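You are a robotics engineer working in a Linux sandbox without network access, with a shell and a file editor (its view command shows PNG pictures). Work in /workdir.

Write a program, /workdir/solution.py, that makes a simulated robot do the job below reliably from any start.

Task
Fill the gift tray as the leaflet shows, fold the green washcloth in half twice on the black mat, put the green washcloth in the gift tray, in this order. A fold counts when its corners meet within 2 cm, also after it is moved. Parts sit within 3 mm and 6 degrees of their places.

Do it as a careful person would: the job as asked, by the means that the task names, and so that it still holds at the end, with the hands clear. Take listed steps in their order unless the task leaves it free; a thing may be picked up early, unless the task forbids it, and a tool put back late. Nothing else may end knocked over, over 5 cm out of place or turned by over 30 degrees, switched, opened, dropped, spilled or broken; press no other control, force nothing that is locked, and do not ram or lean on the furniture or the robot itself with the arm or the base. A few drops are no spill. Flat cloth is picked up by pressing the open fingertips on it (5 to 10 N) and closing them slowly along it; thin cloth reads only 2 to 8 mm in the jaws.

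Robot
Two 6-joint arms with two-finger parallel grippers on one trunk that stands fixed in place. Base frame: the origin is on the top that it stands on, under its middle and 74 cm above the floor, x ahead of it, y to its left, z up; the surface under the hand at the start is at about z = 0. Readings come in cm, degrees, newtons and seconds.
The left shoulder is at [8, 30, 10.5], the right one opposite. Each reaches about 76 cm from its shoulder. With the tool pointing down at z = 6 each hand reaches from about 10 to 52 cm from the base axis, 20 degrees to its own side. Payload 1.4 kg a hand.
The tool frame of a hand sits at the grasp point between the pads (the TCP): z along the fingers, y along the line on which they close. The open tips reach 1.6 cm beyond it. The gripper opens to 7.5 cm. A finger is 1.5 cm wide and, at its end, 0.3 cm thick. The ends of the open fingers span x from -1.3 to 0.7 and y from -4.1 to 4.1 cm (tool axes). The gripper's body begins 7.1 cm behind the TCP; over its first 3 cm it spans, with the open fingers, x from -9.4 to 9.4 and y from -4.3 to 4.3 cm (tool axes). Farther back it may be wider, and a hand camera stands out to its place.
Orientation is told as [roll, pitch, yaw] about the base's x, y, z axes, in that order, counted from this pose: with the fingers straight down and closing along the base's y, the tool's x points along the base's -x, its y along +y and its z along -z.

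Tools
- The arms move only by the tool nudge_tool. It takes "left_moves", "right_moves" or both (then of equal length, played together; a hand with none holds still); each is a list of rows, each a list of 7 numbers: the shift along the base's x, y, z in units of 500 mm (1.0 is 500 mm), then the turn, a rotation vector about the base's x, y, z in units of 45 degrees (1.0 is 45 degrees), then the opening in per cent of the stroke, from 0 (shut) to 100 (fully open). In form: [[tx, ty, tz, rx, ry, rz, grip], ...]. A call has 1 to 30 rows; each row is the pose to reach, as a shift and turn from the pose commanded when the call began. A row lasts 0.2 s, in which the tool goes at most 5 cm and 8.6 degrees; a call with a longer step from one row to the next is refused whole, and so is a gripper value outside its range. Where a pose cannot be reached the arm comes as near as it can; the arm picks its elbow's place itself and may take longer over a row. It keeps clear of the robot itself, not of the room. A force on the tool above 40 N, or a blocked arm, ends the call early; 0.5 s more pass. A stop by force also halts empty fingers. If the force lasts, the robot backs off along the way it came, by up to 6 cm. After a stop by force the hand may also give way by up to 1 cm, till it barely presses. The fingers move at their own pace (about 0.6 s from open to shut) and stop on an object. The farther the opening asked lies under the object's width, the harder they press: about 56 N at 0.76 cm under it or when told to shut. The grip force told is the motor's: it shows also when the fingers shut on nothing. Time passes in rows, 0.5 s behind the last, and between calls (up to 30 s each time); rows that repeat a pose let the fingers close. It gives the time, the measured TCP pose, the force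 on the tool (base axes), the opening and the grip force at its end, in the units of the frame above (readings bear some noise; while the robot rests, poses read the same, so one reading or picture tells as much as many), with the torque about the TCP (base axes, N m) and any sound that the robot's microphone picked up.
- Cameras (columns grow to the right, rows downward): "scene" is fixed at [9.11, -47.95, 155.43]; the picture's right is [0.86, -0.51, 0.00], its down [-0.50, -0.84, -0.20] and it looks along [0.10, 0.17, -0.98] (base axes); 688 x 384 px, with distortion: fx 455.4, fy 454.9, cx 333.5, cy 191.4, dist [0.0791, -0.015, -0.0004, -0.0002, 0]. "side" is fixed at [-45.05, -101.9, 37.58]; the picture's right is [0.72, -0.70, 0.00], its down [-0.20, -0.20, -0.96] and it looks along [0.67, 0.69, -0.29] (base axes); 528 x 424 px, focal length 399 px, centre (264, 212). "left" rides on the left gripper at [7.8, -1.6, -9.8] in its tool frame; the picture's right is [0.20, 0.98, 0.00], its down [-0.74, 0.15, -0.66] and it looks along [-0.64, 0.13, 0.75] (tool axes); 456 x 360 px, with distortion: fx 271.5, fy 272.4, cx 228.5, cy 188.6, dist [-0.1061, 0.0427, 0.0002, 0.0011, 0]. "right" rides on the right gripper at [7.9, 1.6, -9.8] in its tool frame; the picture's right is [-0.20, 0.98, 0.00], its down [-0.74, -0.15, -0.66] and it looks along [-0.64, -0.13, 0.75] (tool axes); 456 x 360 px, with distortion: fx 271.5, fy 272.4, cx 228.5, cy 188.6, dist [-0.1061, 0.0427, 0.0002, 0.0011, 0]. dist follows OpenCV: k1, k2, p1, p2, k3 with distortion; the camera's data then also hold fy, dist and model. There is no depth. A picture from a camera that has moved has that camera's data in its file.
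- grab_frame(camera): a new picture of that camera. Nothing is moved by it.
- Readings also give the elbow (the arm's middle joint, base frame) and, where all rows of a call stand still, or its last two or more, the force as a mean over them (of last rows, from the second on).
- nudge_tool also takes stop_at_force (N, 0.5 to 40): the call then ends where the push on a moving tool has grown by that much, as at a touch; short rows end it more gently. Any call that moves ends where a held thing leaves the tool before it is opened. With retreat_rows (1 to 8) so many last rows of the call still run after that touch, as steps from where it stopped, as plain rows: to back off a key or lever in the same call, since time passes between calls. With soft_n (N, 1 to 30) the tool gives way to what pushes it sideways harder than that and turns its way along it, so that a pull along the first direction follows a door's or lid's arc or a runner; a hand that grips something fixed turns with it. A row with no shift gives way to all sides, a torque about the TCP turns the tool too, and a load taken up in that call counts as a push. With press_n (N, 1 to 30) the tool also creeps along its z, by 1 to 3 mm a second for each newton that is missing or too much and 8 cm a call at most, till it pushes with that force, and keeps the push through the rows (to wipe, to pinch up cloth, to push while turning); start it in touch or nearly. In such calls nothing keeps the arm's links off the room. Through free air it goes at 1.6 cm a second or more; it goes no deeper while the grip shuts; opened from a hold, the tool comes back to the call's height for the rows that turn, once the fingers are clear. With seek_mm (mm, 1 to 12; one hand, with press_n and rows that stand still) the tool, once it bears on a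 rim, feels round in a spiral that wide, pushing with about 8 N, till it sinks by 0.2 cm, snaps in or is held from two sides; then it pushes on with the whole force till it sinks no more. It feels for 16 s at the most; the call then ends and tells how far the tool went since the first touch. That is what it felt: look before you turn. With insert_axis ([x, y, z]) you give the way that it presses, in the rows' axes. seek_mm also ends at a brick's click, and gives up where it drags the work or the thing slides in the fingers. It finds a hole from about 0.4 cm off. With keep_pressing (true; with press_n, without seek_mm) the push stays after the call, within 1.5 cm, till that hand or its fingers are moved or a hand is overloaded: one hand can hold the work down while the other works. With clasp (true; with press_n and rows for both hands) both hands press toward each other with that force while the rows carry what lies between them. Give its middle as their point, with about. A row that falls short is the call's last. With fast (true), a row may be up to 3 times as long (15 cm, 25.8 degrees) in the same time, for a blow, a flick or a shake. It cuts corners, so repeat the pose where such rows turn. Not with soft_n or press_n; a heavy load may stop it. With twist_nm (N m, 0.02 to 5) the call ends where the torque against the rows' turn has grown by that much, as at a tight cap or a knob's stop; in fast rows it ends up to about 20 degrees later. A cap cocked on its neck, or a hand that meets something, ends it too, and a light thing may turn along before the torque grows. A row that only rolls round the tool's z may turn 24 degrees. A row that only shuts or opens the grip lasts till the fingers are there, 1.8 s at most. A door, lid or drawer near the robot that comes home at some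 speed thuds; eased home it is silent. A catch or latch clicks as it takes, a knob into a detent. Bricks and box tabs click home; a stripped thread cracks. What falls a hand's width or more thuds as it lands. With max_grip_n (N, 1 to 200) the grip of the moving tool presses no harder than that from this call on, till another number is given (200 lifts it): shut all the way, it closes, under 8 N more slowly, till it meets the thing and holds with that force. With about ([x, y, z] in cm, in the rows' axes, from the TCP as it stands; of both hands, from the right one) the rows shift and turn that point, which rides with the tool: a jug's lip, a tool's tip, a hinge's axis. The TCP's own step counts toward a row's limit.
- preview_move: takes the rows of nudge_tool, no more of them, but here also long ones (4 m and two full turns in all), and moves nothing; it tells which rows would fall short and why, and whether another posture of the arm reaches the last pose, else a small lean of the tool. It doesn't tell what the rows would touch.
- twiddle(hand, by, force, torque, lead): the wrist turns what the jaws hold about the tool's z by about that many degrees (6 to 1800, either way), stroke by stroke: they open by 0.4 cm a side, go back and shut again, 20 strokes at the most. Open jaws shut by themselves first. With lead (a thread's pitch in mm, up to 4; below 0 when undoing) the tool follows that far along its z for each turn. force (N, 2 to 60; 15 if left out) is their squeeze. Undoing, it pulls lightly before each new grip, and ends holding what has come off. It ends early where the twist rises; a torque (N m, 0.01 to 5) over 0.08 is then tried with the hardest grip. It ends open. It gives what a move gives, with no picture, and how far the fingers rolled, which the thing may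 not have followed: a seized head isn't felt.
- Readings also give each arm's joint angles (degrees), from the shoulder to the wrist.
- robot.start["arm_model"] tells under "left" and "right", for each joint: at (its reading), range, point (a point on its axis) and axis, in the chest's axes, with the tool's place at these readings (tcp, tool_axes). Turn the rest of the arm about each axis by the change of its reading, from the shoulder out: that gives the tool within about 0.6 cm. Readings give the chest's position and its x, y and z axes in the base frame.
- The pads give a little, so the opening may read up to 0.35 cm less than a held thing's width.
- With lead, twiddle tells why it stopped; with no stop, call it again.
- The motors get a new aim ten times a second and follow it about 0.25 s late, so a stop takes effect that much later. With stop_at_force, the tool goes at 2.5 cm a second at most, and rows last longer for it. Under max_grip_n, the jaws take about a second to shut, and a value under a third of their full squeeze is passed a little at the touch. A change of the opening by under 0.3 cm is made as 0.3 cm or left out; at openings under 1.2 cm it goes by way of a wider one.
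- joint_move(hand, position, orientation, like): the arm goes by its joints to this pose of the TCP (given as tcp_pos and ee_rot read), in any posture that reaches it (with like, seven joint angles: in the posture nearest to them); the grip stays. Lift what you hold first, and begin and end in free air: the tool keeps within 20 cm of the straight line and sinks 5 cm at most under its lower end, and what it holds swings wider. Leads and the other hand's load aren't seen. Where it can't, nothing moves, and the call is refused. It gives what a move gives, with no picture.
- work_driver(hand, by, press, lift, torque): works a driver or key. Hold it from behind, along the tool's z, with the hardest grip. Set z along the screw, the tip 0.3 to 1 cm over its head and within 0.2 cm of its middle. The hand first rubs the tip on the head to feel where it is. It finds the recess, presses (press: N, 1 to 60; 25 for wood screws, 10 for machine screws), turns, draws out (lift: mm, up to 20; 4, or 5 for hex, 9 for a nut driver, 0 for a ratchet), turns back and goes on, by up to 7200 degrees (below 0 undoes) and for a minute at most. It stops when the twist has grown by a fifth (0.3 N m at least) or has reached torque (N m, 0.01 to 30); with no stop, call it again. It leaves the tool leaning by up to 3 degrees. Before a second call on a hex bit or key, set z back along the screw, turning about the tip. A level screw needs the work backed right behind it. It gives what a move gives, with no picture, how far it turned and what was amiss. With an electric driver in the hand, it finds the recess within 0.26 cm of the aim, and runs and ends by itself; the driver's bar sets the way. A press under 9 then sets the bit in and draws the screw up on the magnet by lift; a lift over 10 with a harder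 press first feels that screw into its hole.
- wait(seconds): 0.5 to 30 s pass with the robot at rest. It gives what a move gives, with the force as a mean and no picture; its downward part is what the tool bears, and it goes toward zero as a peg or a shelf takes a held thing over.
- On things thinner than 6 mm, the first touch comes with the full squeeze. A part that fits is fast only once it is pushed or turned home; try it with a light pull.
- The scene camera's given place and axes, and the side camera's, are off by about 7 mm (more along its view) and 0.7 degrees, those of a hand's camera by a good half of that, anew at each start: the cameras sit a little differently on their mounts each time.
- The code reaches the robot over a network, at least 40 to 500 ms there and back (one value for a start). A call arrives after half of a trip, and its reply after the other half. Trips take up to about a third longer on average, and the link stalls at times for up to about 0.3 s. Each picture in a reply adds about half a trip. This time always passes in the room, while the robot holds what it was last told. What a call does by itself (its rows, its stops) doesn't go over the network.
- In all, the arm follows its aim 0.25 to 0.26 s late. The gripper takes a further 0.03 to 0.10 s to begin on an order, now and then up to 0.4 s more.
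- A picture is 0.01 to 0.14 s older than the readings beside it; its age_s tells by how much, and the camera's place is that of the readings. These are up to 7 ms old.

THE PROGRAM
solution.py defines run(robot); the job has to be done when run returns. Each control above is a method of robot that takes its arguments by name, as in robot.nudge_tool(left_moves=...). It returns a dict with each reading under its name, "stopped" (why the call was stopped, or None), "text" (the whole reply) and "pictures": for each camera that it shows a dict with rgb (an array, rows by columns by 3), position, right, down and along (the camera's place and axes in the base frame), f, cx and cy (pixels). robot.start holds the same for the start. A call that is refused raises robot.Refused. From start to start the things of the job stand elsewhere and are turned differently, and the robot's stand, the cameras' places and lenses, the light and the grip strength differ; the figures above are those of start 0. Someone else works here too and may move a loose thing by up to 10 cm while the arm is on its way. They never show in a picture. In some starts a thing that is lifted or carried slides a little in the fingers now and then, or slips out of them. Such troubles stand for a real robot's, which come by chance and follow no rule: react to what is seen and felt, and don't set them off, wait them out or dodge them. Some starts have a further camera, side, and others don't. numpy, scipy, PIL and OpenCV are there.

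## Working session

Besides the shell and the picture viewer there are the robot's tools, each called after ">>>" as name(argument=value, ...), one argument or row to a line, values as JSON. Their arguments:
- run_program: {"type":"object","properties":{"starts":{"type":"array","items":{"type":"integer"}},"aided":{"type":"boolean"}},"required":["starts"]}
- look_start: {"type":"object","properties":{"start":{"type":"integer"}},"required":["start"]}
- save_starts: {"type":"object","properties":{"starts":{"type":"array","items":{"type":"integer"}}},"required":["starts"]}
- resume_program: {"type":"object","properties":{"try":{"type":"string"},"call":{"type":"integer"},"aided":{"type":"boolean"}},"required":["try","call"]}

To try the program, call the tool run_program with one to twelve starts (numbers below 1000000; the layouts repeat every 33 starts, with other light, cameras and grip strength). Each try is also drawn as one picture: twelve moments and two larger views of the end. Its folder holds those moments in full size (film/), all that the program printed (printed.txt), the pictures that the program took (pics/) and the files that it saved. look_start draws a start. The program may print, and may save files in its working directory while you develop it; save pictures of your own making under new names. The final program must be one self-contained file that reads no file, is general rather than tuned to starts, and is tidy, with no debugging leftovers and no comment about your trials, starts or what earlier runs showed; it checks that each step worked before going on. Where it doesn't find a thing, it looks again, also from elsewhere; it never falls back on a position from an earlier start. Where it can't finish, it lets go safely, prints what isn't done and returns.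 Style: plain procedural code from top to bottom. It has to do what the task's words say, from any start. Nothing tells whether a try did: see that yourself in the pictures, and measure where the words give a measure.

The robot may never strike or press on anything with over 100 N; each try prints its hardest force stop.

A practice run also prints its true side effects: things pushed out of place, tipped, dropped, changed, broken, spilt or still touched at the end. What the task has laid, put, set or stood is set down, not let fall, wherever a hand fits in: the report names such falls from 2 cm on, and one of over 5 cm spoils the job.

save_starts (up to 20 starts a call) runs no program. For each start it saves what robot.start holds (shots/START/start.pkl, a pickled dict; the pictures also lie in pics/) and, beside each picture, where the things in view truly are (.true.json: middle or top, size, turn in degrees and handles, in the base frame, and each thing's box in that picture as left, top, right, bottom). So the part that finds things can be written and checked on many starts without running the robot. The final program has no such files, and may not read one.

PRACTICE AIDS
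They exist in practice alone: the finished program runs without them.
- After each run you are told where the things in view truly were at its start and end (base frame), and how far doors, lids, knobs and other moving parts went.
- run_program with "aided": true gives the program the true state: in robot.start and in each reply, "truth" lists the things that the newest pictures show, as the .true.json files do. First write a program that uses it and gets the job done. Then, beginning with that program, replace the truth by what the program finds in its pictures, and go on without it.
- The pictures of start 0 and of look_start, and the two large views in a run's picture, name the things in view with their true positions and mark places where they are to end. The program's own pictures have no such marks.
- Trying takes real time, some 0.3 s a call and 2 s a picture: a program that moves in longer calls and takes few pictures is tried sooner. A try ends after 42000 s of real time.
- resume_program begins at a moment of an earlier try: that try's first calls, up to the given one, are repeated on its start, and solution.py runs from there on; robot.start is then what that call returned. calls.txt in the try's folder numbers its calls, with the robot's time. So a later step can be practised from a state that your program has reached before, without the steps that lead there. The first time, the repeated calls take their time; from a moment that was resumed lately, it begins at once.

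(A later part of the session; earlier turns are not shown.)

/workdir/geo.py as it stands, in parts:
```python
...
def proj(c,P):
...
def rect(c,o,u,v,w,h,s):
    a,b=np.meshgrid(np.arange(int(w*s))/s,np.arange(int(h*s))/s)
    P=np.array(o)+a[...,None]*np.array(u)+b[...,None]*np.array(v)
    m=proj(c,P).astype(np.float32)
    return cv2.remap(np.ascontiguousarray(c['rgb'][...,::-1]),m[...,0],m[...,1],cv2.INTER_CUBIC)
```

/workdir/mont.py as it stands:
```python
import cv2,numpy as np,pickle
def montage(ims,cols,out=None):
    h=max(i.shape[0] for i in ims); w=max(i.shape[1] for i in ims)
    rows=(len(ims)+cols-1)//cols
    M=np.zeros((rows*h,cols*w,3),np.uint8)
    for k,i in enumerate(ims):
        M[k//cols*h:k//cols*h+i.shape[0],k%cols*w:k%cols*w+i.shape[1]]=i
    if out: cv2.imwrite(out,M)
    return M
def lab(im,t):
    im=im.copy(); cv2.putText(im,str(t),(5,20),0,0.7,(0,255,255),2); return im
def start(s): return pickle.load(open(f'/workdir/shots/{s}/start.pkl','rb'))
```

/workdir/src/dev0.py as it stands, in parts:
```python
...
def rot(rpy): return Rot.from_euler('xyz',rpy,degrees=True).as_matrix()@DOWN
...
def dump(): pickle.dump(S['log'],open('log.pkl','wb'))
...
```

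>>> run_program(
  starts=[0,1,2],
)

```text
start 0: the program ran to its end; ended at 51 s after 51 calls; force stops 0; side effects: none; picture: runs/004_start0/film.png
truly, at the start (base frame, cm): votive glass middle [7.7, -47.7, 1.8], turned 134.0 degrees; pink votive candle middle [33.8, -69.8, 3.4], turned -14.0 degrees; votive glass middle [26.7, -51.7, 1.8], turned -12.0 degrees; cream votive candle middle [0.6, -60.6, 3.4], turned -79.0 degrees; votive glass middle [47.1, -71.1, 1.8], turned 94.0 degrees; purple votive candle middle [42.2, -52.3, 3.4], turned -54.0 degrees; votive glass middle [55.6, -55.0, 1.8], turned 164.0 degrees; blue votive candle middle [17.2, -70.5, 3.4], turned 107.0 degrees; green washcloth middle [29.9, 1.4, 0.6], its own corners [[14.9, 15.6, 0.6], [15.6, -12.5, 0.6], [44.0, -12.3, 0.6], [43.3, 15.8, 0.6]], 100% lying open; black mat top [29.8, 1.5, 0.3], turned -90.0 degrees; gift tray top [28.8, -28.4, 0.6], turned -90.0 degrees; probe thermometer middle [9.4, -80.0, 0.9], turned 0.0 degrees; jar lid middle [12.2, -88.8, 8.4], turned -150.0 degrees; candle jar middle [12.2, -88.8, 4.5], turned -150.0 degrees; gift tray middle [28.8, -32.0, 1.4], turned -90.0 degrees; copper tray middle [9.5, -89.5, 0.7], turned -88.0 degrees
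truly, at the end (base frame, cm): votive glass middle [7.7, -47.7, 1.8], turned 134.0 degrees; pink votive candle middle [33.8, -69.8, 3.4], turned -14.0 degrees; votive glass middle [26.7, -51.7, 1.8], turned -12.0 degrees; cream votive candle middle [0.6, -60.6, 3.4], turned -79.0 degrees; votive glass middle [47.1, -71.1, 1.8], turned 94.0 degrees; purple votive candle middle [42.2, -52.3, 3.4], turned -54.0 degrees; votive glass middle [55.6, -55.0, 1.8], turned 164.0 degrees; blue votive candle middle [17.2, -70.5, 3.4], turned 107.0 degrees; green washcloth middle [29.9, 1.4, 0.6], its own corners [[14.9, 15.6, 0.6], [15.6, -12.5, 0.6], [44.0, -12.3, 0.6], [43.3, 15.8, 0.6]], 100% lying open; black mat top [29.8, 1.5, 0.3], turned -90.0 degrees; gift tray top [28.8, -28.4, 0.6], turned -90.0 degrees; probe thermometer middle [9.4, -80.0, 0.9], turned 0.0 degrees; jar lid middle [12.2, -88.8, 8.4], turned -150.0 degrees; gift tray middle [28.8, -32.0, 1.4], turned -90.0 degrees; candle jar middle [12.2, -88.8, 4.5], turned -150.0 degrees; copper tray middle [9.5, -89.5, 0.7], turned -88.0 degrees
truly, parts that move: unit button slides from 0 (shut) to 1 (open) mm: -0 at the start, -0 to -0 on the way, -0 at the end; hold button slides from 0 (shut) to 1 (open) mm: -0 at the start, -0 to -0 on the way, -0 at the end
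array([-14.3466444 ,  -4.83379777, 105.96245603,  78.87134174,
        90.        , -74.3466444 ]), np.float64(15.823779609750375))
[4.6s] t=15.6 | r [27.97, -39.96, 14.18] [-0.1, -0.1, 60.2] F[4.4, -1.1, 2.5] g7.5 
(array([-26.82276586,   2.65499783,  98.62268482,  78.72231735,
        90.        ,  13.17723414]), np.float64(13.517463184385917))
[9.5s] t=19.6 | r [28.22, -39.98, 14.06] [-0.1, -0.3, -39.2] F[4.4, -2.3, 3.1] g7.5 
(array([-33.20657032,  -1.98258658, 103.28876232,  78.69382426,
        90.        ,  56.79342968]), np.float64(14.966166348144746))
[6.2s] t=22.3 | r [27.99, -40.05, 13.94] [-0.3, 0.1, -90.1] F[2.5, -2.4, 2.1] g7.5 
(array([  5.10216525, -10.24925355, 110.63345767,  79.61579588,
        90.        ,   5.10216525]), np.float64(17.368430186285565))
[8.3s] t=25.9 | r [23.99, -28.06, 14.0] [0.4, -0.1, -1.1] F[0.8, -0.5, -0.8] g7.5 
(array([  6.00444053, -17.04202578,  90.19894001,  81.96360159,
        92.53376972,   5.44542571]), np.float64(11.06338840976818))
[4.2s] t=27.6 | r [27.98, -27.93, 24.97] [0.0, -24.3, 0.4] F[-0.2, -0.6, -1.3] g7.5 
(array([ 25.1119152 ,   6.58594366,  94.36011001,  79.05394632,
        90.        , -14.8880848 ]), np.float64(12.249107516288028))
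[6.0s] t=29.9 | r [29.81, -20.19, 13.9] [-0.7, -0.3, 40.0] F[-1.2, 0.2, -0.8] g7.5 
(array([-24.23830758,   6.41928779,  96.44031462,  84.44313838,
        93.27538493, -24.02923267]), np.float64(12.861396515192709))
[6.0s] t=32.5 | r [26.05, -41.77, 14.09] [0.4, 7.6, 0.3] F[-2.1, 0.8, -1.5] g7.5 
(array([-30.46554492,  -7.68184403, 108.48531081,  79.19653322,
        90.        , -30.46554492]), np.float64(16.65085189762216))
[3.3s] t=33.8 | r [22.06, -42.09, 14.18] [0.0, 0.7, 0.1] F[2.1, -0.1, 1.0] g7.5 
(array([-44.43273359,   2.95789464,  98.30425526,  78.7378501 ,
        90.        , -44.43273359]), np.float64(13.420870940942422))
[3.5s] t=35.2 | r [21.82, -49.79, 13.91] [0.0, -0.2, 0.0] F[-0.9, 2.2, -1.7] g7.5 
(array([-30.46554492,  -7.68184403, 108.48531081,  79.19653322,
        90.        , -30.46554492]), np.float64(16.65085189762216))
[3.0s] t=36.9 | r [22.23, -42.16, 14.17] [-0.2, -0.7, 0.1] F[1.7, -0.9, 1.4] g7.5 
[5.3s] t=39.4 | r [19.86, -61.71, 13.95] [0.0, 0.4, -59.9] F[-4.4, 11.2, -6.4] g7.5 
[5.8s] t=42.4 | r [20.16, -62.25, 13.75] [-0.2, 0.1, -135.1] F[-0.1, 0.8, -1.7] g7.5 
[4.0s] t=44.4 | r [20.09, -62.31, 13.81] [0.0, 0.1, -135.2] F[-0.3, -1.5, 0.0] g0.0 
[10.8s] t=50.5 | r [19.97, -62.07, 13.99] [0.5, -0.1, 39.4] F[2.4, -4.0, 2.0] g7.5

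start 1: the program ran to its end; ended at 51 s after 51 calls; force stops 0; side effects: none; picture: runs/004_start1/film.png
truly, at the start (base frame, cm): votive glass middle [18.6, -61.1, 1.8], turned -178.0 degrees; pink votive candle middle [31.1, -53.9, 3.4], turned 78.0 degrees; votive glass middle [23.5, -53.9, 1.8], turned -2.0 degrees; cream votive candle middle [37.6, -67.9, 3.4], turned 59.0 degrees; votive glass middle [4.7, -63.2, 1.8], turned 134.0 degrees; purple votive candle middle [21.5, -70.1, 3.4], turned 135.0 degrees; votive glass middle [49.9, -67.6, 1.8], turned 126.0 degrees; blue votive candle middle [44.4, -54.1, 3.4], turned 150.0 degrees; green washcloth middle [29.9, 1.4, 0.6], its own corners [[14.9, 15.6, 0.6], [15.6, -12.5, 0.6], [44.0, -12.3, 0.6], [43.3, 15.8, 0.6]], 100% lying open; black mat top [29.8, 1.5, 0.3], turned -90.0 degrees; gift tray top [28.8, -28.4, 0.6], turned -90.0 degrees; probe thermometer middle [9.4, -80.0, 0.9], turned 0.0 degrees; jar lid middle [12.2, -88.8, 8.4], turned -150.0 degrees; candle jar middle [12.2, -88.8, 4.5], turned -150.0 degrees; copper tray middle [9.5, -89.5, 0.7], turned -88.0 degrees; plastic beaker middle [4.9, -90.0, 3.5], turned -58.0 degrees
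truly, at the end (base frame, cm): votive glass middle [18.6, -61.1, 1.8], turned -178.0 degrees; pink votive candle middle [31.1, -53.9, 3.4], turned 78.0 degrees; votive glass middle [23.5, -53.9, 1.8], turned -2.0 degrees; cream votive candle middle [37.6, -67.9, 3.4], turned 59.0 degrees; votive glass middle [4.7, -63.2, 1.8], turned 134.0 degrees; purple votive candle middle [21.5, -70.1, 3.4], turned 135.0 degrees; votive glass middle [49.9, -67.6, 1.8], turned 126.0 degrees; blue votive candle middle [44.4, -54.1, 3.4], turned 150.0 degrees; green washcloth middle [29.9, 1.4, 0.6], its own corners [[14.9, 15.6, 0.6], [15.6, -12.5, 0.6], [44.0, -12.3, 0.6], [43.3, 15.8, 0.6]], 100% lying open; black mat top [29.8, 1.5, 0.3], turned -90.0 degrees; gift tray top [28.8, -28.4, 0.6], turned -90.0 degrees; probe thermometer middle [9.4, -80.0, 0.9], turned 0.0 degrees; jar lid middle [12.2, -88.8, 8.4], turned -150.0 degrees; candle jar middle [12.2, -88.8, 4.5], turned -150.0 degrees; gift tray middle [28.8, -32.0, 1.4], turned -90.0 degrees; copper tray middle [9.5, -89.5, 0.7], turned -88.0 degrees
truly, parts that move: unit button slides from 0 (shut) to 1 (open) mm: -0 at the start, -0 to -0 on the way, -0 at the end; hold button slides from 0 (shut) to 1 (open) mm: -0 at the start, -0 to -0 on the way, -0 at the end; power button slides from 0 (shut) to 1 (open) mm: -0 at the start, -0 to -0 on the way, -0 at the end
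ay([-14.3466444 ,  -4.83379777, 105.96245603,  78.87134174,
        90.        , -74.3466444 ]), np.float64(15.823779609750375))
[4.9s] t=15.2 | r [27.78, -39.99, 14.06] [0.2, -0.2, 59.9] F[-1.3, -0.3, -1.8] g7.5 
(array([-26.82276586,   2.65499783,  98.62268482,  78.72231735,
        90.        ,  13.17723414]), np.float64(13.517463184385917))
[9.5s] t=19.3 | r [28.3, -39.94, 14.03] [-0.2, 0.0, -38.9] F[0.1, -0.5, -0.3] g7.5 
(array([-33.20657032,  -1.98258658, 103.28876232,  78.69382426,
        90.        ,  56.79342968]), np.float64(14.966166348144746))
[6.5s] t=22.0 | r [28.1, -40.08, 14.01] [-0.3, -0.1, -90.3] F[-1.7, 2.5, -0.9] g7.5 
(array([  5.10216525, -10.24925355, 110.63345767,  79.61579588,
        90.        ,   5.10216525]), np.float64(17.368430186285565))
[8.7s] t=25.7 | r [23.98, -27.94, 14.03] [0.2, -0.1, -0.6] F[-1.0, -3.0, -1.9] g7.5 
(array([  6.00444053, -17.04202578,  90.19894001,  81.96360159,
        92.53376972,   5.44542571]), np.float64(11.06338840976818))
[4.4s] t=27.4 | r [27.99, -27.98, 24.94] [-0.1, -24.6, 0.4] F[-0.9, -0.8, -2.0] g7.5 
(array([ 25.1119152 ,   6.58594366,  94.36011001,  79.05394632,
        90.        , -14.8880848 ]), np.float64(12.249107516288028))
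[5.6s] t=29.8 | r [29.8, -20.23, 14.13] [-0.1, -0.4, 39.6] F[-0.8, -0.7, 0.4] g7.5 
(array([-24.23830758,   6.41928779,  96.44031462,  84.44313838,
        93.27538493, -24.02923267]), np.float64(12.861396515192709))
[6.7s] t=32.5 | r [26.11, -41.71, 13.85] [0.2, 7.8, 0.4] F[-5.7, 4.4, -3.3] g7.5 
(array([-30.46554492,  -7.68184403, 108.48531081,  79.19653322,
        90.        , -30.46554492]), np.float64(16.65085189762216))
[3.0s] t=33.8 | r [22.04, -42.13, 14.02] [-0.5, 0.6, 0.2] F[3.1, 1.2, 0.8] g7.5 
(array([-44.43273359,   2.95789464,  98.30425526,  78.7378501 ,
        90.        , -44.43273359]), np.float64(13.420870940942422))
[3.5s] t=35.4 | r [21.95, -49.81, 14.09] [0.3, -0.2, -0.1] F[-4.0, 5.4, -4.8] g7.5 
(array([-30.46554492,  -7.68184403, 108.48531081,  79.19653322,
        90.        , -30.46554492]), np.float64(16.65085189762216))
[3.5s] t=37.1 | r [22.1, -42.29, 13.98] [0.2, -0.4, -0.1] F[1.4, -1.6, 1.4] g7.5 
[5.5s] t=39.6 | r [19.89, -61.75, 14.02] [-0.1, -0.1, -59.5] F[-3.4, 8.5, -5.1] g7.5 
[6.8s] t=42.8 | r [20.06, -62.13, 13.85] [-0.3, 0.6, -135.1] F[3.4, -10.1, 3.9] g7.5 
[3.8s] t=45.0 | r [20.06, -62.11, 13.84] [-0.1, 0.5, -135.1] F[1.5, -2.8, 0.8] g0.0 
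[10.3s] t=51.1 | r [20.0, -62.1, 14.05] [0.3, -0.3, 39.1] F[1.3, -3.1, 1.2] g7.5

start 2: the program ran to its end; ended at 52 s after 51 calls; force stops 0; side effects: none; picture: runs/004_start2/film.png
truly, at the start (base frame, cm): votive glass middle [9.1, -58.2, 1.8], turned 98.0 degrees; pink votive candle middle [1.6, -66.6, 3.4], turned 9.0 degrees; votive glass middle [25.5, -62.6, 1.8], turned -44.0 degrees; cream votive candle middle [17.4, -52.9, 3.4], turned 138.0 degrees; votive glass middle [48.6, -56.4, 1.8], turned -52.0 degrees; purple votive candle middle [42.6, -66.8, 3.4], turned -61.0 degrees; votive glass middle [38.4, -51.4, 1.8], turned 173.0 degrees; blue votive candle middle [29.7, -54.4, 3.4], turned 44.0 degrees; green washcloth middle [29.9, 1.4, 0.6], its own corners [[14.9, 15.6, 0.6], [15.6, -12.5, 0.6], [44.0, -12.3, 0.6], [43.3, 15.8, 0.6]], 100% lying open; black mat top [29.8, 1.5, 0.3], turned -90.0 degrees; gift tray top [28.8, -28.4, 0.6], turned -90.0 degrees; probe thermometer middle [9.4, -80.0, 0.9], turned 0.0 degrees; jar lid middle [12.2, -88.8, 8.4], turned -150.0 degrees; candle jar middle [12.2, -88.8, 4.5], turned -150.0 degrees; copper tray middle [9.5, -89.5, 0.7], turned -88.0 degrees; plastic beaker middle [4.9, -90.0, 3.5], turned -58.0 degrees
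truly, at the end (base frame, cm): votive glass middle [9.1, -58.2, 1.8], turned 98.0 degrees; pink votive candle middle [1.6, -66.6, 3.4], turned 9.0 degrees; votive glass middle [25.5, -62.6, 1.8], turned -44.0 degrees; cream votive candle middle [17.4, -52.9, 3.4], turned 138.0 degrees; votive glass middle [48.6, -56.4, 1.8], turned -52.0 degrees; purple votive candle middle [42.6, -66.8, 3.4], turned -61.0 degrees; votive glass middle [38.4, -51.4, 1.8], turned 173.0 degrees; blue votive candle middle [29.7, -54.4, 3.4], turned 44.0 degrees; green washcloth middle [29.9, 1.4, 0.6], its own corners [[14.9, 15.6, 0.6], [15.6, -12.5, 0.6], [44.0, -12.3, 0.6], [43.3, 15.8, 0.6]], 100% lying open; black mat top [29.8, 1.5, 0.3], turned -90.0 degrees; gift tray top [28.8, -28.4, 0.6], turned -90.0 degrees; probe thermometer middle [9.4, -80.0, 0.9], turned 0.0 degrees; jar lid middle [12.2, -88.8, 8.4], turned -150.0 degrees; candle jar middle [12.2, -88.8, 4.5], turned -150.0 degrees; gift tray middle [28.8, -32.0, 1.4], turned -90.0 degrees; copper tray middle [9.5, -89.5, 0.7], turned -88.0 degrees
truly, parts that move: unit button slides from 0 (shut) to 1 (open) mm: -0 at the start, -0 to -0 on the way, -0 at the end; hold button slides from 0 (shut) to 1 (open) mm: -0 at the start, -0 to -0 on the way, -0 at the end; power button slides from 0 (shut) to 1 (open) mm: -0 at the start, -0 to -0 on the way, -0 at the end
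array([-14.3466444 ,  -4.83379777, 105.96245603,  78.87134174,
        90.        , -74.3466444 ]), np.float64(15.823779609750375))
[4.7s] t=15.8 | r [27.74, -39.93, 14.03] [0.2, 0.1, 60.1] F[-1.7, -0.8, -2.2] g7.5 
(array([-26.82276586,   2.65499783,  98.62268482,  78.72231735,
        90.        ,  13.17723414]), np.float64(13.517463184385917))
[9.7s] t=19.9 | r [28.33, -40.04, 14.08] [-0.3, -0.2, -39.3] F[5.4, -1.3, 3.1] g7.5 
(array([-33.20657032,  -1.98258658, 103.28876232,  78.69382426,
        90.        ,  56.79342968]), np.float64(14.966166348144746))
[6.4s] t=22.7 | r [28.08, -39.98, 13.94] [0.0, 0.2, -89.9] F[0.2, -1.1, 0.2] g7.5 
(array([  5.10216525, -10.24925355, 110.63345767,  79.61579588,
        90.        ,   5.10216525]), np.float64(17.368430186285565))
[8.6s] t=26.4 | r [23.97, -27.89, 14.01] [0.2, -0.1, -0.9] F[-0.3, -0.7, 0.9] g7.5 
(array([  6.00444053, -17.04202578,  90.19894001,  81.96360159,
        92.53376972,   5.44542571]), np.float64(11.06338840976818))
[4.4s] t=28.2 | r [27.99, -28.05, 24.79] [-0.3, -24.7, 0.6] F[-0.5, -0.8, -0.8] g7.5 
(array([ 25.1119152 ,   6.58594366,  94.36011001,  79.05394632,
        90.        , -14.8880848 ]), np.float64(12.249107516288028))
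[5.8s] t=30.5 | r [29.78, -20.19, 14.25] [-0.1, -0.2, 39.7] F[-1.0, -1.7, 0.1] g7.5 
(array([-24.23830758,   6.41928779,  96.44031462,  84.44313838,
        93.27538493, -24.02923267]), np.float64(12.861396515192709))
[5.9s] t=33.1 | r [26.05, -41.74, 14.01] [0.1, 7.9, 0.3] F[-5.3, 3.0, -3.2] g7.5 
(array([-30.46554492,  -7.68184403, 108.48531081,  79.19653322,
        90.        , -30.46554492]), np.float64(16.65085189762216))
[3.4s] t=34.6 | r [22.14, -42.09, 13.99] [-0.4, 0.3, 0.1] F[0.9, -0.7, 0.2] g7.5 
(array([-44.43273359,   2.95789464,  98.30425526,  78.7378501 ,
        90.        , -44.43273359]), np.float64(13.420870940942422))
[4.1s] t=36.2 | r [21.79, -49.76, 14.01] [0.0, 0.0, 0.0] F[-1.4, 2.4, -1.1] g7.5 
(array([-30.46554492,  -7.68184403, 108.48531081,  79.19653322,
        90.        , -30.46554492]), np.float64(16.65085189762216))
[3.7s] t=38.0 | r [22.31, -42.42, 14.0] [0.0, -0.6, -0.1] F[-1.9, 1.5, -1.8] g7.5 
[6.1s] t=40.5 | r [19.96, -61.74, 14.0] [0.4, 0.2, -59.5] F[-1.9, 4.5, -3.6] g7.5 
[6.2s] t=43.7 | r [19.95, -62.08, 13.89] [-0.2, 0.3, -135.1] F[0.9, -2.8, 0.9] g7.5 
[3.8s] t=45.8 | r [19.95, -62.04, 13.88] [-0.3, 0.3, -135.5] F[0.4, 1.6, -1.1] g0.0 
[10.2s] t=51.9 | r [20.03, -62.02, 14.02] [0.4, -0.2, 39.9] F[-2.0, 2.5, -2.1] g7.5
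```

```bash
cd /workdir; ls -la --time-style=full-iso runs/004_start*/solution.py runs/004_start*/log.pkl; python3 -c "
from mont import *; from geo import *
exec(open('src/dev0.py').read())
ims=[]
for s in (0,1):
  for e in pickle.load(open(f'runs/004_start{s}/log.pkl','rb')):
    if e['cam']=='side':
        p=np.array(e['r']['right_tcp_pos']); R=rot(e['r']['right_ee_rot']); c=e['pic']
        q=proj(c,p+[0,0,9]).astype(int)
        if s==0:
          im=cv2.copyMakeBorder(c['rgb'][...,::-1],100,100,100,100,0)[q[1]:q[1]+200,q[0]:q[0]+200]
          ims.append(lab(cv2.resize((255*(im/255)**0.7).astype(np.uint8),None,fx=2.4,fy=2.4,interpolation=cv2.INTER_CUBIC),e['r']['right_ee_rot'][2]))
  print(c['position'])
montage(ims,4,'v/a.png')
"
```

```text
-rw-r--r-- 1 agent agent 15751716 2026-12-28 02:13:16.048900526 +0000 runs/004_start0/log.pkl
-rw-r--r-- 1 agent agent     4391 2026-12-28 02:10:42.959357538 +0000 runs/004_start0/solution.py
-rw-r--r-- 1 agent agent 15751716 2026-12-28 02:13:15.460900553 +0000 runs/004_start1/log.pkl
-rw-r--r-- 1 agent agent     4391 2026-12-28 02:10:39.893926123 +0000 runs/004_start1/solution.py
-rw-r--r-- 1 agent agent 15751716 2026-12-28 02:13:14.668900588 +0000 runs/004_start2/log.pkl
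-rw-r--r-- 1 agent agent     4391 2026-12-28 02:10:38.522187588 +0000 runs/004_start2/solution.py
[ -45.05 -101.9    37.58]
[  47.85 -159.23   38.4 ]
```

View /workdir/v/a.png

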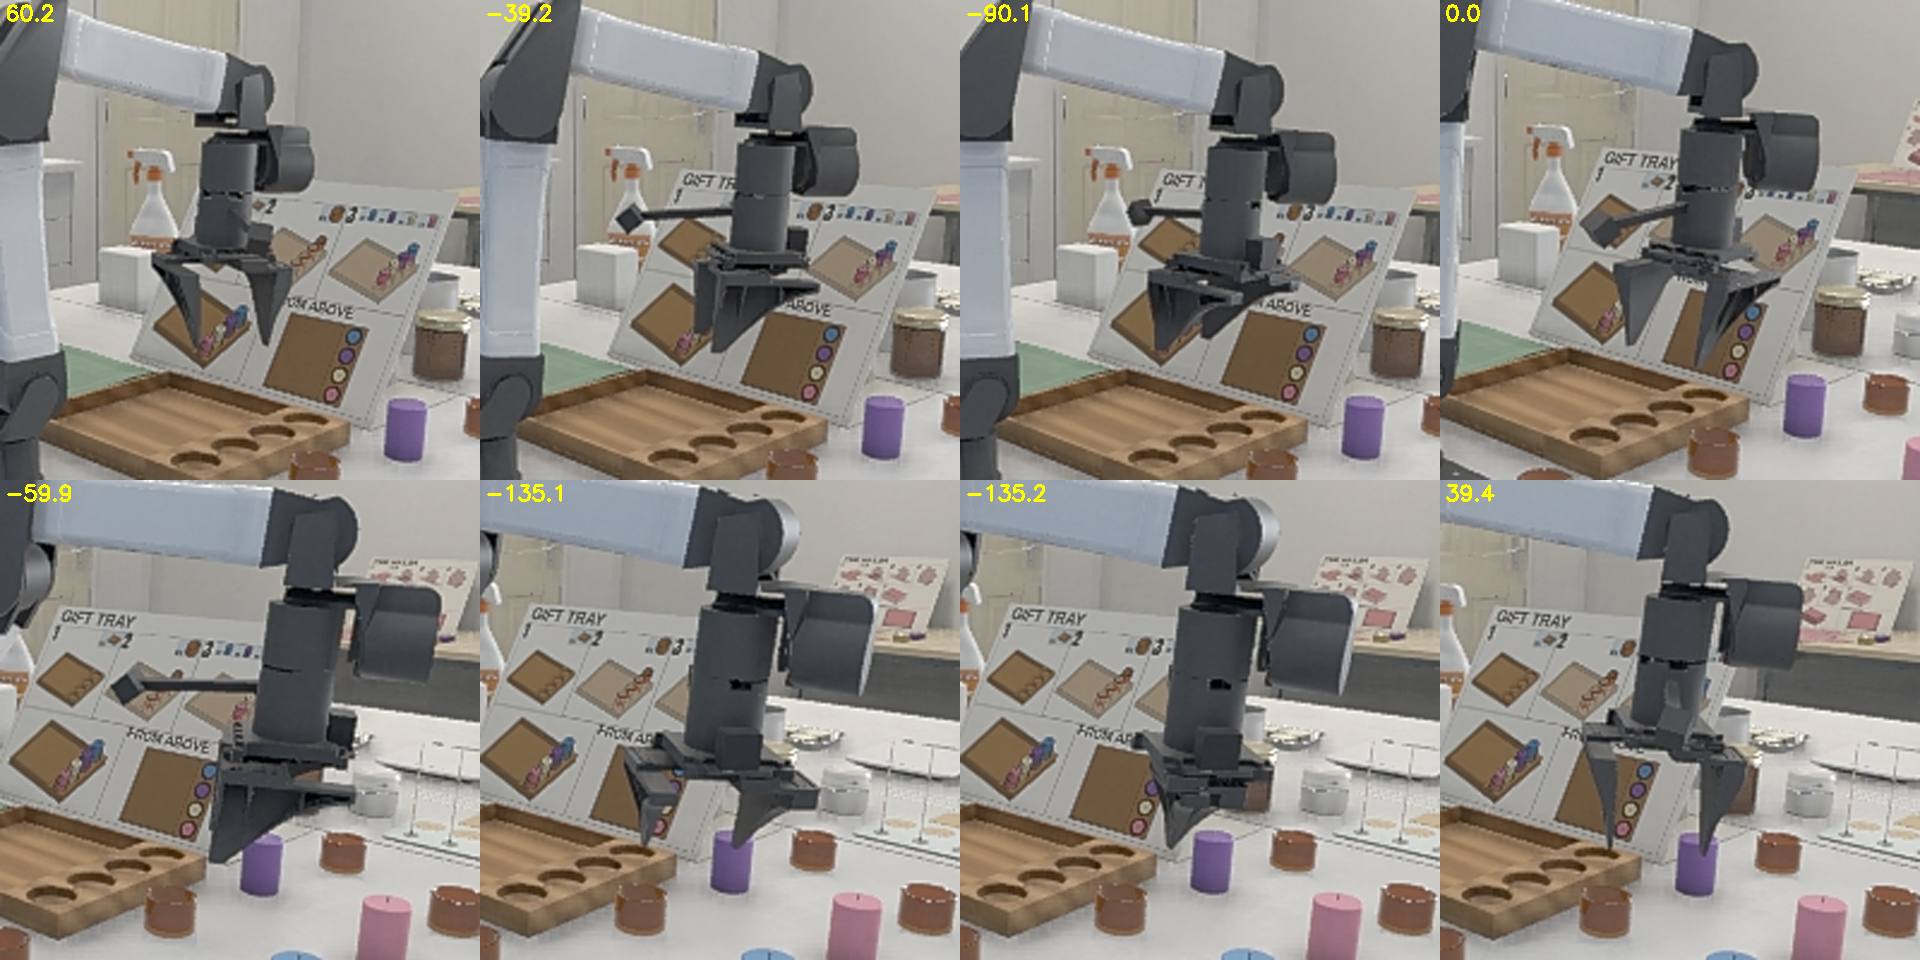

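```bash
cd /workdir; cat > t1.py <<'E'
from mont import *; from geo import *
ims=[]
L=[e for e in pickle.load(open(f'runs/004_start1/log.pkl','rb')) if e['cam']=='right']
def draw(im,c,curves,s=1,col=(0,255,0)):
    for P in curves:
        q=proj(c,P)*s+(s-1)/2
        ok=((P-c['position'])@c['along'])>3
        for a in q[ok]:
            if abs(a).max()<3000: cv2.circle(im,(int(a[0]*16),int(a[1]*16)),8,col,-1,cv2.LINE_AA,4)
t=np.linspace(0,2*np.pi,40)
cur=[np.c_[28.8+x+2.65*np.cos(t),-42.3+2.65*np.sin(t),2.8+0*t] for x in(-8.7,-2.9,2.9,8.7)]
line=lambda a,b:np.linspace(a,b,60)
cur+=[line([16.6,-46.2,2.8],[41,-46.2,2.8]),line([16.6,-46.2,2.8],[16.6,-17.8,2.8]),line([41,-46.2,2.8],[41,-17.8,2.8]),line([16.6,-38.4,2.8],[41,-38.4,2.8])]
for e in L[:12]:
    im=e['pic']['rgb'][...,::-1].copy(); draw(im,e['pic'],cur); ims.append(im)
montage(ims,4,'v/a.png')
E
python3 t1.py
```

```text
(no output)
```

View /workdir/v/a.png

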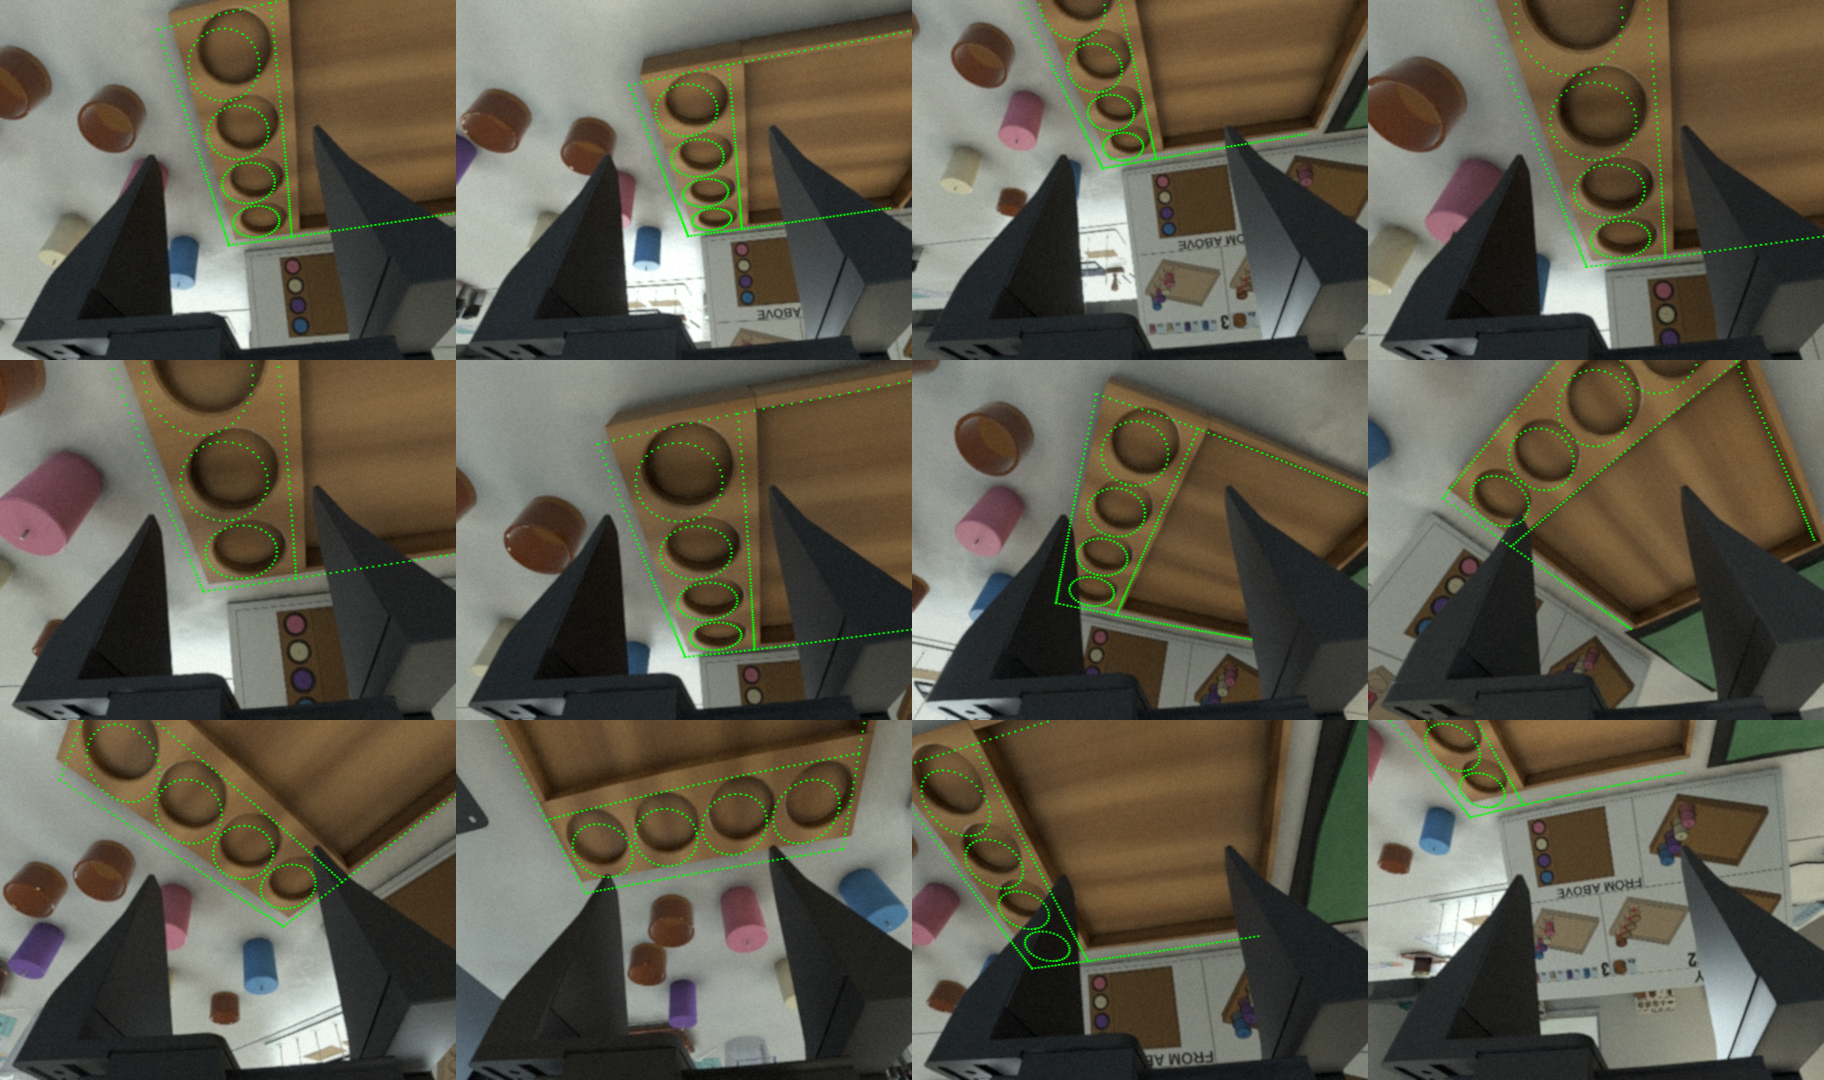

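```bash
cd /workdir; cat > t2.py <<'E'
from mont import *; from geo import *
from scipy.optimize import least_squares
from scipy.spatial.transform import Rotation as Rot
import sys
np.set_printoptions(precision=2,suppress=True,linewidth=200)
def moved(c,x):
    d=dict(c); R=Rot.from_rotvec(x[3:6]).as_matrix()
    for k in('right','down','along'): d[k]=R@c[k]
    d['position']=c['position']+x[:3]; return d
def model(g):
    sp,y0,r,yi,zt=g
    t=np.linspace(0,2*np.pi,48,endpoint=False); P=[];N=[];K=[]
    for x in(-1.5,-.5,.5,1.5):
        n=np.c_[np.cos(t),np.sin(t),0*t]; P.append([28.8+x*sp,y0,zt]+r*n); N.append(n); K+=[0]*48
    def line(a,b,n,k,m=40):
        P.append(np.linspace(a,b,m)); N.append(np.tile(n,(m,1))); K.extend([k]*m)
    line([17,-46.2,zt],[40.6,-46.2,zt],[0,-1,0],1); line([17,-46.2,0],[40.6,-46.2,0],[0,-1,0],2)
    line([41,-45.8,zt],[41,-39,zt],[1,0,0],1,15); line([41,-38,2.8],[41,-18.2,2.8],[1,0,0],1)
    line([16.6,-45.8,zt],[16.6,-39,zt],[-1,0,0],1,15);line([16.6,-38,2.8],[16.6,-18.2,2.8],[-1,0,0],1); line([16.6,-45.8,0],[16.6,-18.2,0],[-1,0,0],2)
    line([17,-17.8,2.8],[40.6,-17.8,2.8],[0,1,0],1)
    line([17.5,yi,zt],[40,yi,zt],[0,-1,0],3)
    return np.vstack(P),np.vstack(N).astype(float),np.array(K)
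def search(ch,q,n,reach):
    s=np.arange(-reach-1,reach+1.01,.5); t=np.c_[-n[:,1],n[:,0]]
    prof=0
    for o in(-1.5,0,1.5):
        m=(q[:,None]+s[None,:,None]*n[:,None]+o*t[:,None]).astype(np.float32)
        prof=prof+cv2.remap(ch,m[...,0],m[...,1],cv2.INTER_LINEAR,borderMode=cv2.BORDER_REPLICATE)/3
    d=prof[:,2:]-prof[:,:-2]; s=s[1:-1]
    i=np.clip(d.argmax(1),1,len(s)-2); k=np.arange(len(q)); a,b,c=d[k,i-1],d[k,i],d[k,i+1]
    return s[i]+.5*np.clip((a-c)/np.minimum(2*(a-2*b+c),-1e-9),-1,1),b
def assoc(c,g,reach):
    P,N,K=model(g); rgb=c['rgb'].astype(np.float32)
    lum=cv2.GaussianBlur(np.log(rgb@np.float32([.3,.59,.11])+8),(0,0),.7)
    q=proj(c,P); T=np.cross([0,0,1],N); t=proj(c,P+.02*T)-q; n=np.c_[-t[:,1],t[:,0]]; n/=np.linalg.norm(n,axis=1)[:,None]
    n*=np.sign(((proj(c,P+.02*N)-q)*n).sum(1))[:,None]
    face=((c['position']-P)*N).sum(1)
    ok=(q[:,0]>3)&(q[:,0]<452)&(q[:,1]>3)&(q[:,1]<356)&((P-c['position'])@c['along']>4)&((K==0)|(K==3)|((K==1)&(face<-1))|((K==2)&(face>1)))
    b=cv2.GaussianBlur(rgb,(0,0),1.5); wood=(b[...,0]>1.4*b[...,2])&(b[...,0]>30)
    dark=cv2.dilate(((b.max(2)<75)&~wood).astype(np.uint8),np.ones((7,7)))
    qi=np.clip(q,0,[455,359]).astype(int); ok&=dark[qi[:,1],qi[:,0]]==0
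    o,s=search(lum,q,n,reach); ok&=s>0.02
    return ok,q+o[:,None]*n,n,np.minimum(s/0.08,1),K
def res(c,g,A):
    ok,q,n,w,K=A; return (((proj(c,model(g)[0])-q)*n).sum(1)*w)[ok]
g=np.array([5.8,-42.3,2.65,-38.4,2.8]); C=[]
E=[]
for s in(0,1,2):
    L=[e for e in pickle.load(open(f'runs/004_start{s}/log.pkl','rb')) if e['cam']=='right']
    for i in(0,1,2,3,4,5,6,7,8,9,10,13,14,15,16): E.append((s,i,L[i]))
for s,i,e in E:
    c=e['pic']
    for reach in(20,14,9,5,3,2):
        A=assoc(c,g,reach)
        x=least_squares(lambda x:np.r_[res(moved(c,x),g,A),x[:3]*1,x[3:]*20],np.zeros(6),loss='cauchy',f_scale=reach/4).x; c=moved(c,x)
    C.append(c)
for it in range(3):
    As=[assoc(c,g,3) for c in C]
    good=[k for k in range(len(C)) if np.median(abs(res(C[k],g,As[k])))<0.5]
    from scipy.sparse import lil_matrix
    ns=[As[k][0].sum() for k in good]; Jp=lil_matrix((sum(ns),5+6*len(good))); Jp[:,:5]=1; o=0
    for j,n in enumerate(ns): Jp[o:o+n,5+6*j:11+6*j]=1; o+=n
    x=least_squares(lambda x:np.concatenate([res(moved(C[k],x[5+6*j:11+6*j]),x[:5],As[k]) for j,k in enumerate(good)]),np.r_[g,np.zeros(6*len(good))],loss='cauchy',f_scale=.5,jac_sparsity=Jp,x_scale='jac',max_nfev=30).x
    g=x[:5]
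    for j,k in enumerate(good): C[k]=moved(C[k],x[5+6*j:11+6*j])
    print(g,len(good))
out=[]
for (s,i,e),c,A in zip(E,C,As):
    c0=e['pic']; B=lambda c:np.c_[c['right'],c['down'],c['along']]; dR=B(c)@B(c0).T; p=np.array(e['r']['right_tcp_pos'])
    pt=c['position']+dR@(p-c0['position'])
    print(s,i,p,e['r']['right_ee_rot'],'dp',pt-p,'drot',Rot.from_matrix(dR).as_rotvec(degrees=True),'%.2f'%np.median(abs(res(c,g,A))),A[0].sum())
    out.append((s,i,e,c))
pickle.dump(out,open('cal.pkl','wb'))
montage([rect(C[k],[14,-48,g[4]],[1,0,0],[0,1,0],30,14,30) for k in(0,5,9,15,24,39)],2,'v/a.png')
E
time python3 t2.py
```

```text
[  5.96 -42.23   2.55 -38.38   2.85] 5
[  5.98 -42.24   2.55 -38.38   2.88] 12
[  5.98 -42.24   2.55 -38.38   2.91] 12
0 0 [ 22.2  -42.19  14.02] [0.0, 0.0, 0.0] dp [0.12 0.27 0.04] drot [3.63 2.7  3.71] 0.77 317
0 1 [ 15.83 -41.93  14.17] [-0.2, -9.8, 0.2] dp [ 0.09  0.76 -0.04] drot [3.04 2.13 3.79] 0.54 308
0 2 [ 21.96 -37.88  19.67] [0.5, -15.3, -0.3] dp [-0.32  0.13 -0.14] drot [2.28 2.37 3.68] 0.20 312
0 3 [ 25.98 -41.99   8.3 ] [-0.1, -0.2, 0.0] dp [-0.24  0.42  0.02] drot [3.08 2.35 3.64] 0.78 268
0 4 [ 32.03 -41.96   7.95] [-0.1, 0.1, 0.2] dp [-0.48  0.16  0.07] drot [3.68 1.86 3.61] 1.46 203
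0 5 [ 19.96 -42.01   7.79] [0.1, 0.5, 0.2] dp [0.1  1.11 0.  ] drot [-1.86  3.1   3.95] 0.70 261
0 6 [ 20.01 -42.12  13.89] [0.2, -0.1, 29.3] dp [ 0.21  0.25 -0.11] drot [2.77 1.87 3.66] 0.66 254
0 7 [ 27.97 -39.96  14.18] [-0.1, -0.1, 60.2] dp [-0.08 -0.1   0.26] drot [1.82 2.67 3.99] 1.05 308
0 8 [ 28.22 -39.98  14.06] [-0.1, -0.3, -39.2] dp [-0.27  0.54  0.32] drot [3.83 2.92 3.6 ] 0.33 300
0 9 [ 27.99 -40.05  13.94] [-0.3, 0.1, -90.1] dp [-0.36  1.5   0.03] drot [2.38 1.83 3.97] 0.19 311
0 10 [ 23.99 -28.06  14.  ] [0.4, -0.1, -1.1] dp [-0.25 -0.02  0.59] drot [0.82 2.93 3.69] 0.57 268
0 13 [ 26.05 -41.77  14.09] [0.4, 7.6, 0.3] dp [-0.1   0.2   0.19] drot [3.82 1.87 3.85] 0.25 291
0 14 [ 22.06 -42.09  14.18] [0.0, 0.7, 0.1] dp [0.19 0.33 0.17] drot [3.57 3.11 3.9 ] 0.77 316
0 15 [ 21.82 -49.79  13.91] [0.0, -0.2, 0.0] dp [ 0.17  0.69 -0.65] drot [4.07 1.2  3.67] 1.14 243
0 16 [ 22.23 -42.16  14.17] [-0.2, -0.7, 0.1] dp [0.17 0.26 0.16] drot [3.54 3.16 3.71] 0.79 314
1 0 [ 22.05 -42.3   13.87] [0.1, 0.2, 0.0] dp [ 1.07 -0.97 -0.19] drot [-0.46  0.13  0.32] 0.77 282
1 1 [ 15.97 -41.92  14.13] [-0.3, -9.9, 0.0] dp [ 0.74 -1.01  0.33] drot [-0.68  0.54  0.46] 0.72 287
1 2 [ 21.84 -37.92  19.91] [0.5, -15.4, 0.1] dp [ 0.79 -1.04  0.3 ] drot [-0.54 -0.61  0.12] 0.30 289
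1 3 [ 26.04 -42.05   8.16] [-0.2, -0.1, 0.1] dp [ 1.05 -0.83 -0.19] drot [-0.23  0.11  0.49] 1.11 241
1 4 [ 31.95 -42.04   7.9 ] [0.0, 0.0, -0.4] dp [ 0.62 -0.86 -0.34] drot [ 0.66 -1.58  0.34] 1.70 183
1 5 [ 20.35 -41.93   7.94] [0.0, 0.3, 0.0] dp [ 0.97 -0.93 -0.3 ] drot [ 1.14 -0.53  0.48] 0.74 265
1 6 [ 19.7  -41.95  13.87] [0.1, 0.3, 29.6] dp [ 1.06 -0.4  -0.3 ] drot [-0.48 -0.87  0.41] 0.74 284
1 7 [ 27.78 -39.99  14.06] [0.2, -0.2, 59.9] dp [0.51 0.16 0.21] drot [-0.77 -1.02  0.75] 1.17 294
1 8 [ 28.3  -39.94  14.03] [-0.2, 0.0, -38.9] dp [ 0.37 -1.42 -0.15] drot [ 0.38 -0.7   0.54] 0.28 258
1 9 [ 28.1  -40.08  14.01] [-0.3, -0.1, -90.3] dp [-0.69 -1.03 -0.34] drot [-2.1  -0.71  0.75] 0.17 305
1 10 [ 23.98 -27.94  14.03] [0.2, -0.1, -0.6] dp [ 0.96 -0.26  0.23] drot [-0.74 -1.59  0.2 ] 0.30 235
1 13 [ 26.11 -41.71  13.85] [0.2, 7.8, 0.4] dp [ 1.18 -0.96 -0.37] drot [ 0.14 -0.59  0.98] 0.77 256
1 14 [ 22.04 -42.13  14.02] [-0.5, 0.6, 0.2] dp [ 1.15 -0.85 -0.08] drot [-0.52  0.37  0.48] 0.84 287
1 15 [ 21.95 -49.81  14.09] [0.3, -0.2, -0.1] dp [ 1.04 -1.55 -2.49] drot [ 5.35 -2.21  0.21] 1.19 184
1 16 [ 22.1  -42.29  13.98] [0.2, -0.4, -0.1] dp [ 1.05 -1.02 -0.15] drot [-0.41  0.12  0.31] 0.81 283
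2 0 [ 22.13 -42.18  14.15] [0.0, 0.0, 0.2] dp [-0.07 -0.37  0.61] drot [0.45 0.14 0.82] 0.66 297
2 1 [ 16.05 -42.04  14.07] [-0.4, -9.9, -0.3] dp [-0.63 -0.42  0.88] drot [0.12 0.61 0.75] 0.56 299
2 2 [ 21.76 -37.83  19.85] [0.5, -15.3, 0.3] dp [-0.61 -0.55  0.73] drot [ 0.09 -0.81  0.42] 0.21 306
2 3 [ 26.07 -42.01   8.11] [0.3, 0.1, -0.1] dp [-0.34  0.35  0.25] drot [-4.85 -1.12  0.71] 0.70 250
2 4 [ 32.04 -42.08   7.84] [0.0, -0.4, -0.1] dp [-0.34 -0.3   0.57] drot [ 1.22 -0.61  0.43] 1.04 199
2 5 [ 20.2  -41.98   8.02] [-0.2, 0.4, -0.2] dp [-0.23 -0.2   0.74] drot [0.02 0.11 0.88] 0.88 287
2 6 [ 19.71 -42.02  13.96] [0.0, 0.1, 29.7] dp [-0.24 -0.57  0.48] drot [ 0.26 -0.44  0.58] 0.76 317
2 7 [ 27.74 -39.93  14.03] [0.2, 0.1, 60.1] dp [-0.71 -0.64  1.06] drot [-0.53 -0.55  0.84] 1.22 305
2 8 [ 28.33 -40.04  14.08] [-0.3, -0.2, -39.3] dp [-0.09 -0.14  0.64] drot [ 0.09 -0.67  0.58] 0.29 267
2 9 [ 28.08 -39.98  13.94] [0.0, 0.2, -89.9] dp [-0.17  0.06  0.38] drot [-2.6  -1.42  0.76] 0.14 306
2 10 [ 23.97 -27.89  14.01] [0.2, -0.1, -0.9] dp [-0.26  0.16  1.04] drot [-0.26 -1.9   0.44] 0.29 250
2 13 [ 26.05 -41.74  14.01] [0.1, 7.9, 0.3] dp [-0.18 -0.52  0.55] drot [ 0.74 -1.    0.61] 0.57 274
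2 14 [ 22.14 -42.09  13.99] [-0.4, 0.3, 0.1] dp [-0.08 -0.36  0.62] drot [0.33 0.19 0.7 ] 0.66 302
2 15 [ 21.79 -49.76  14.01] [0.0, 0.0, 0.0] dp [-0.5  -0.27 -0.41] drot [ 1.01 -1.51  0.34] 1.03 220
2 16 [ 22.31 -42.42  14.  ] [0.0, -0.6, -0.1] dp [-0.06 -0.48  0.61] drot [0.31 0.05 0.69] 0.68 296
real	0m25.222s
user	0m24.381s
sys	0m0.981s
```

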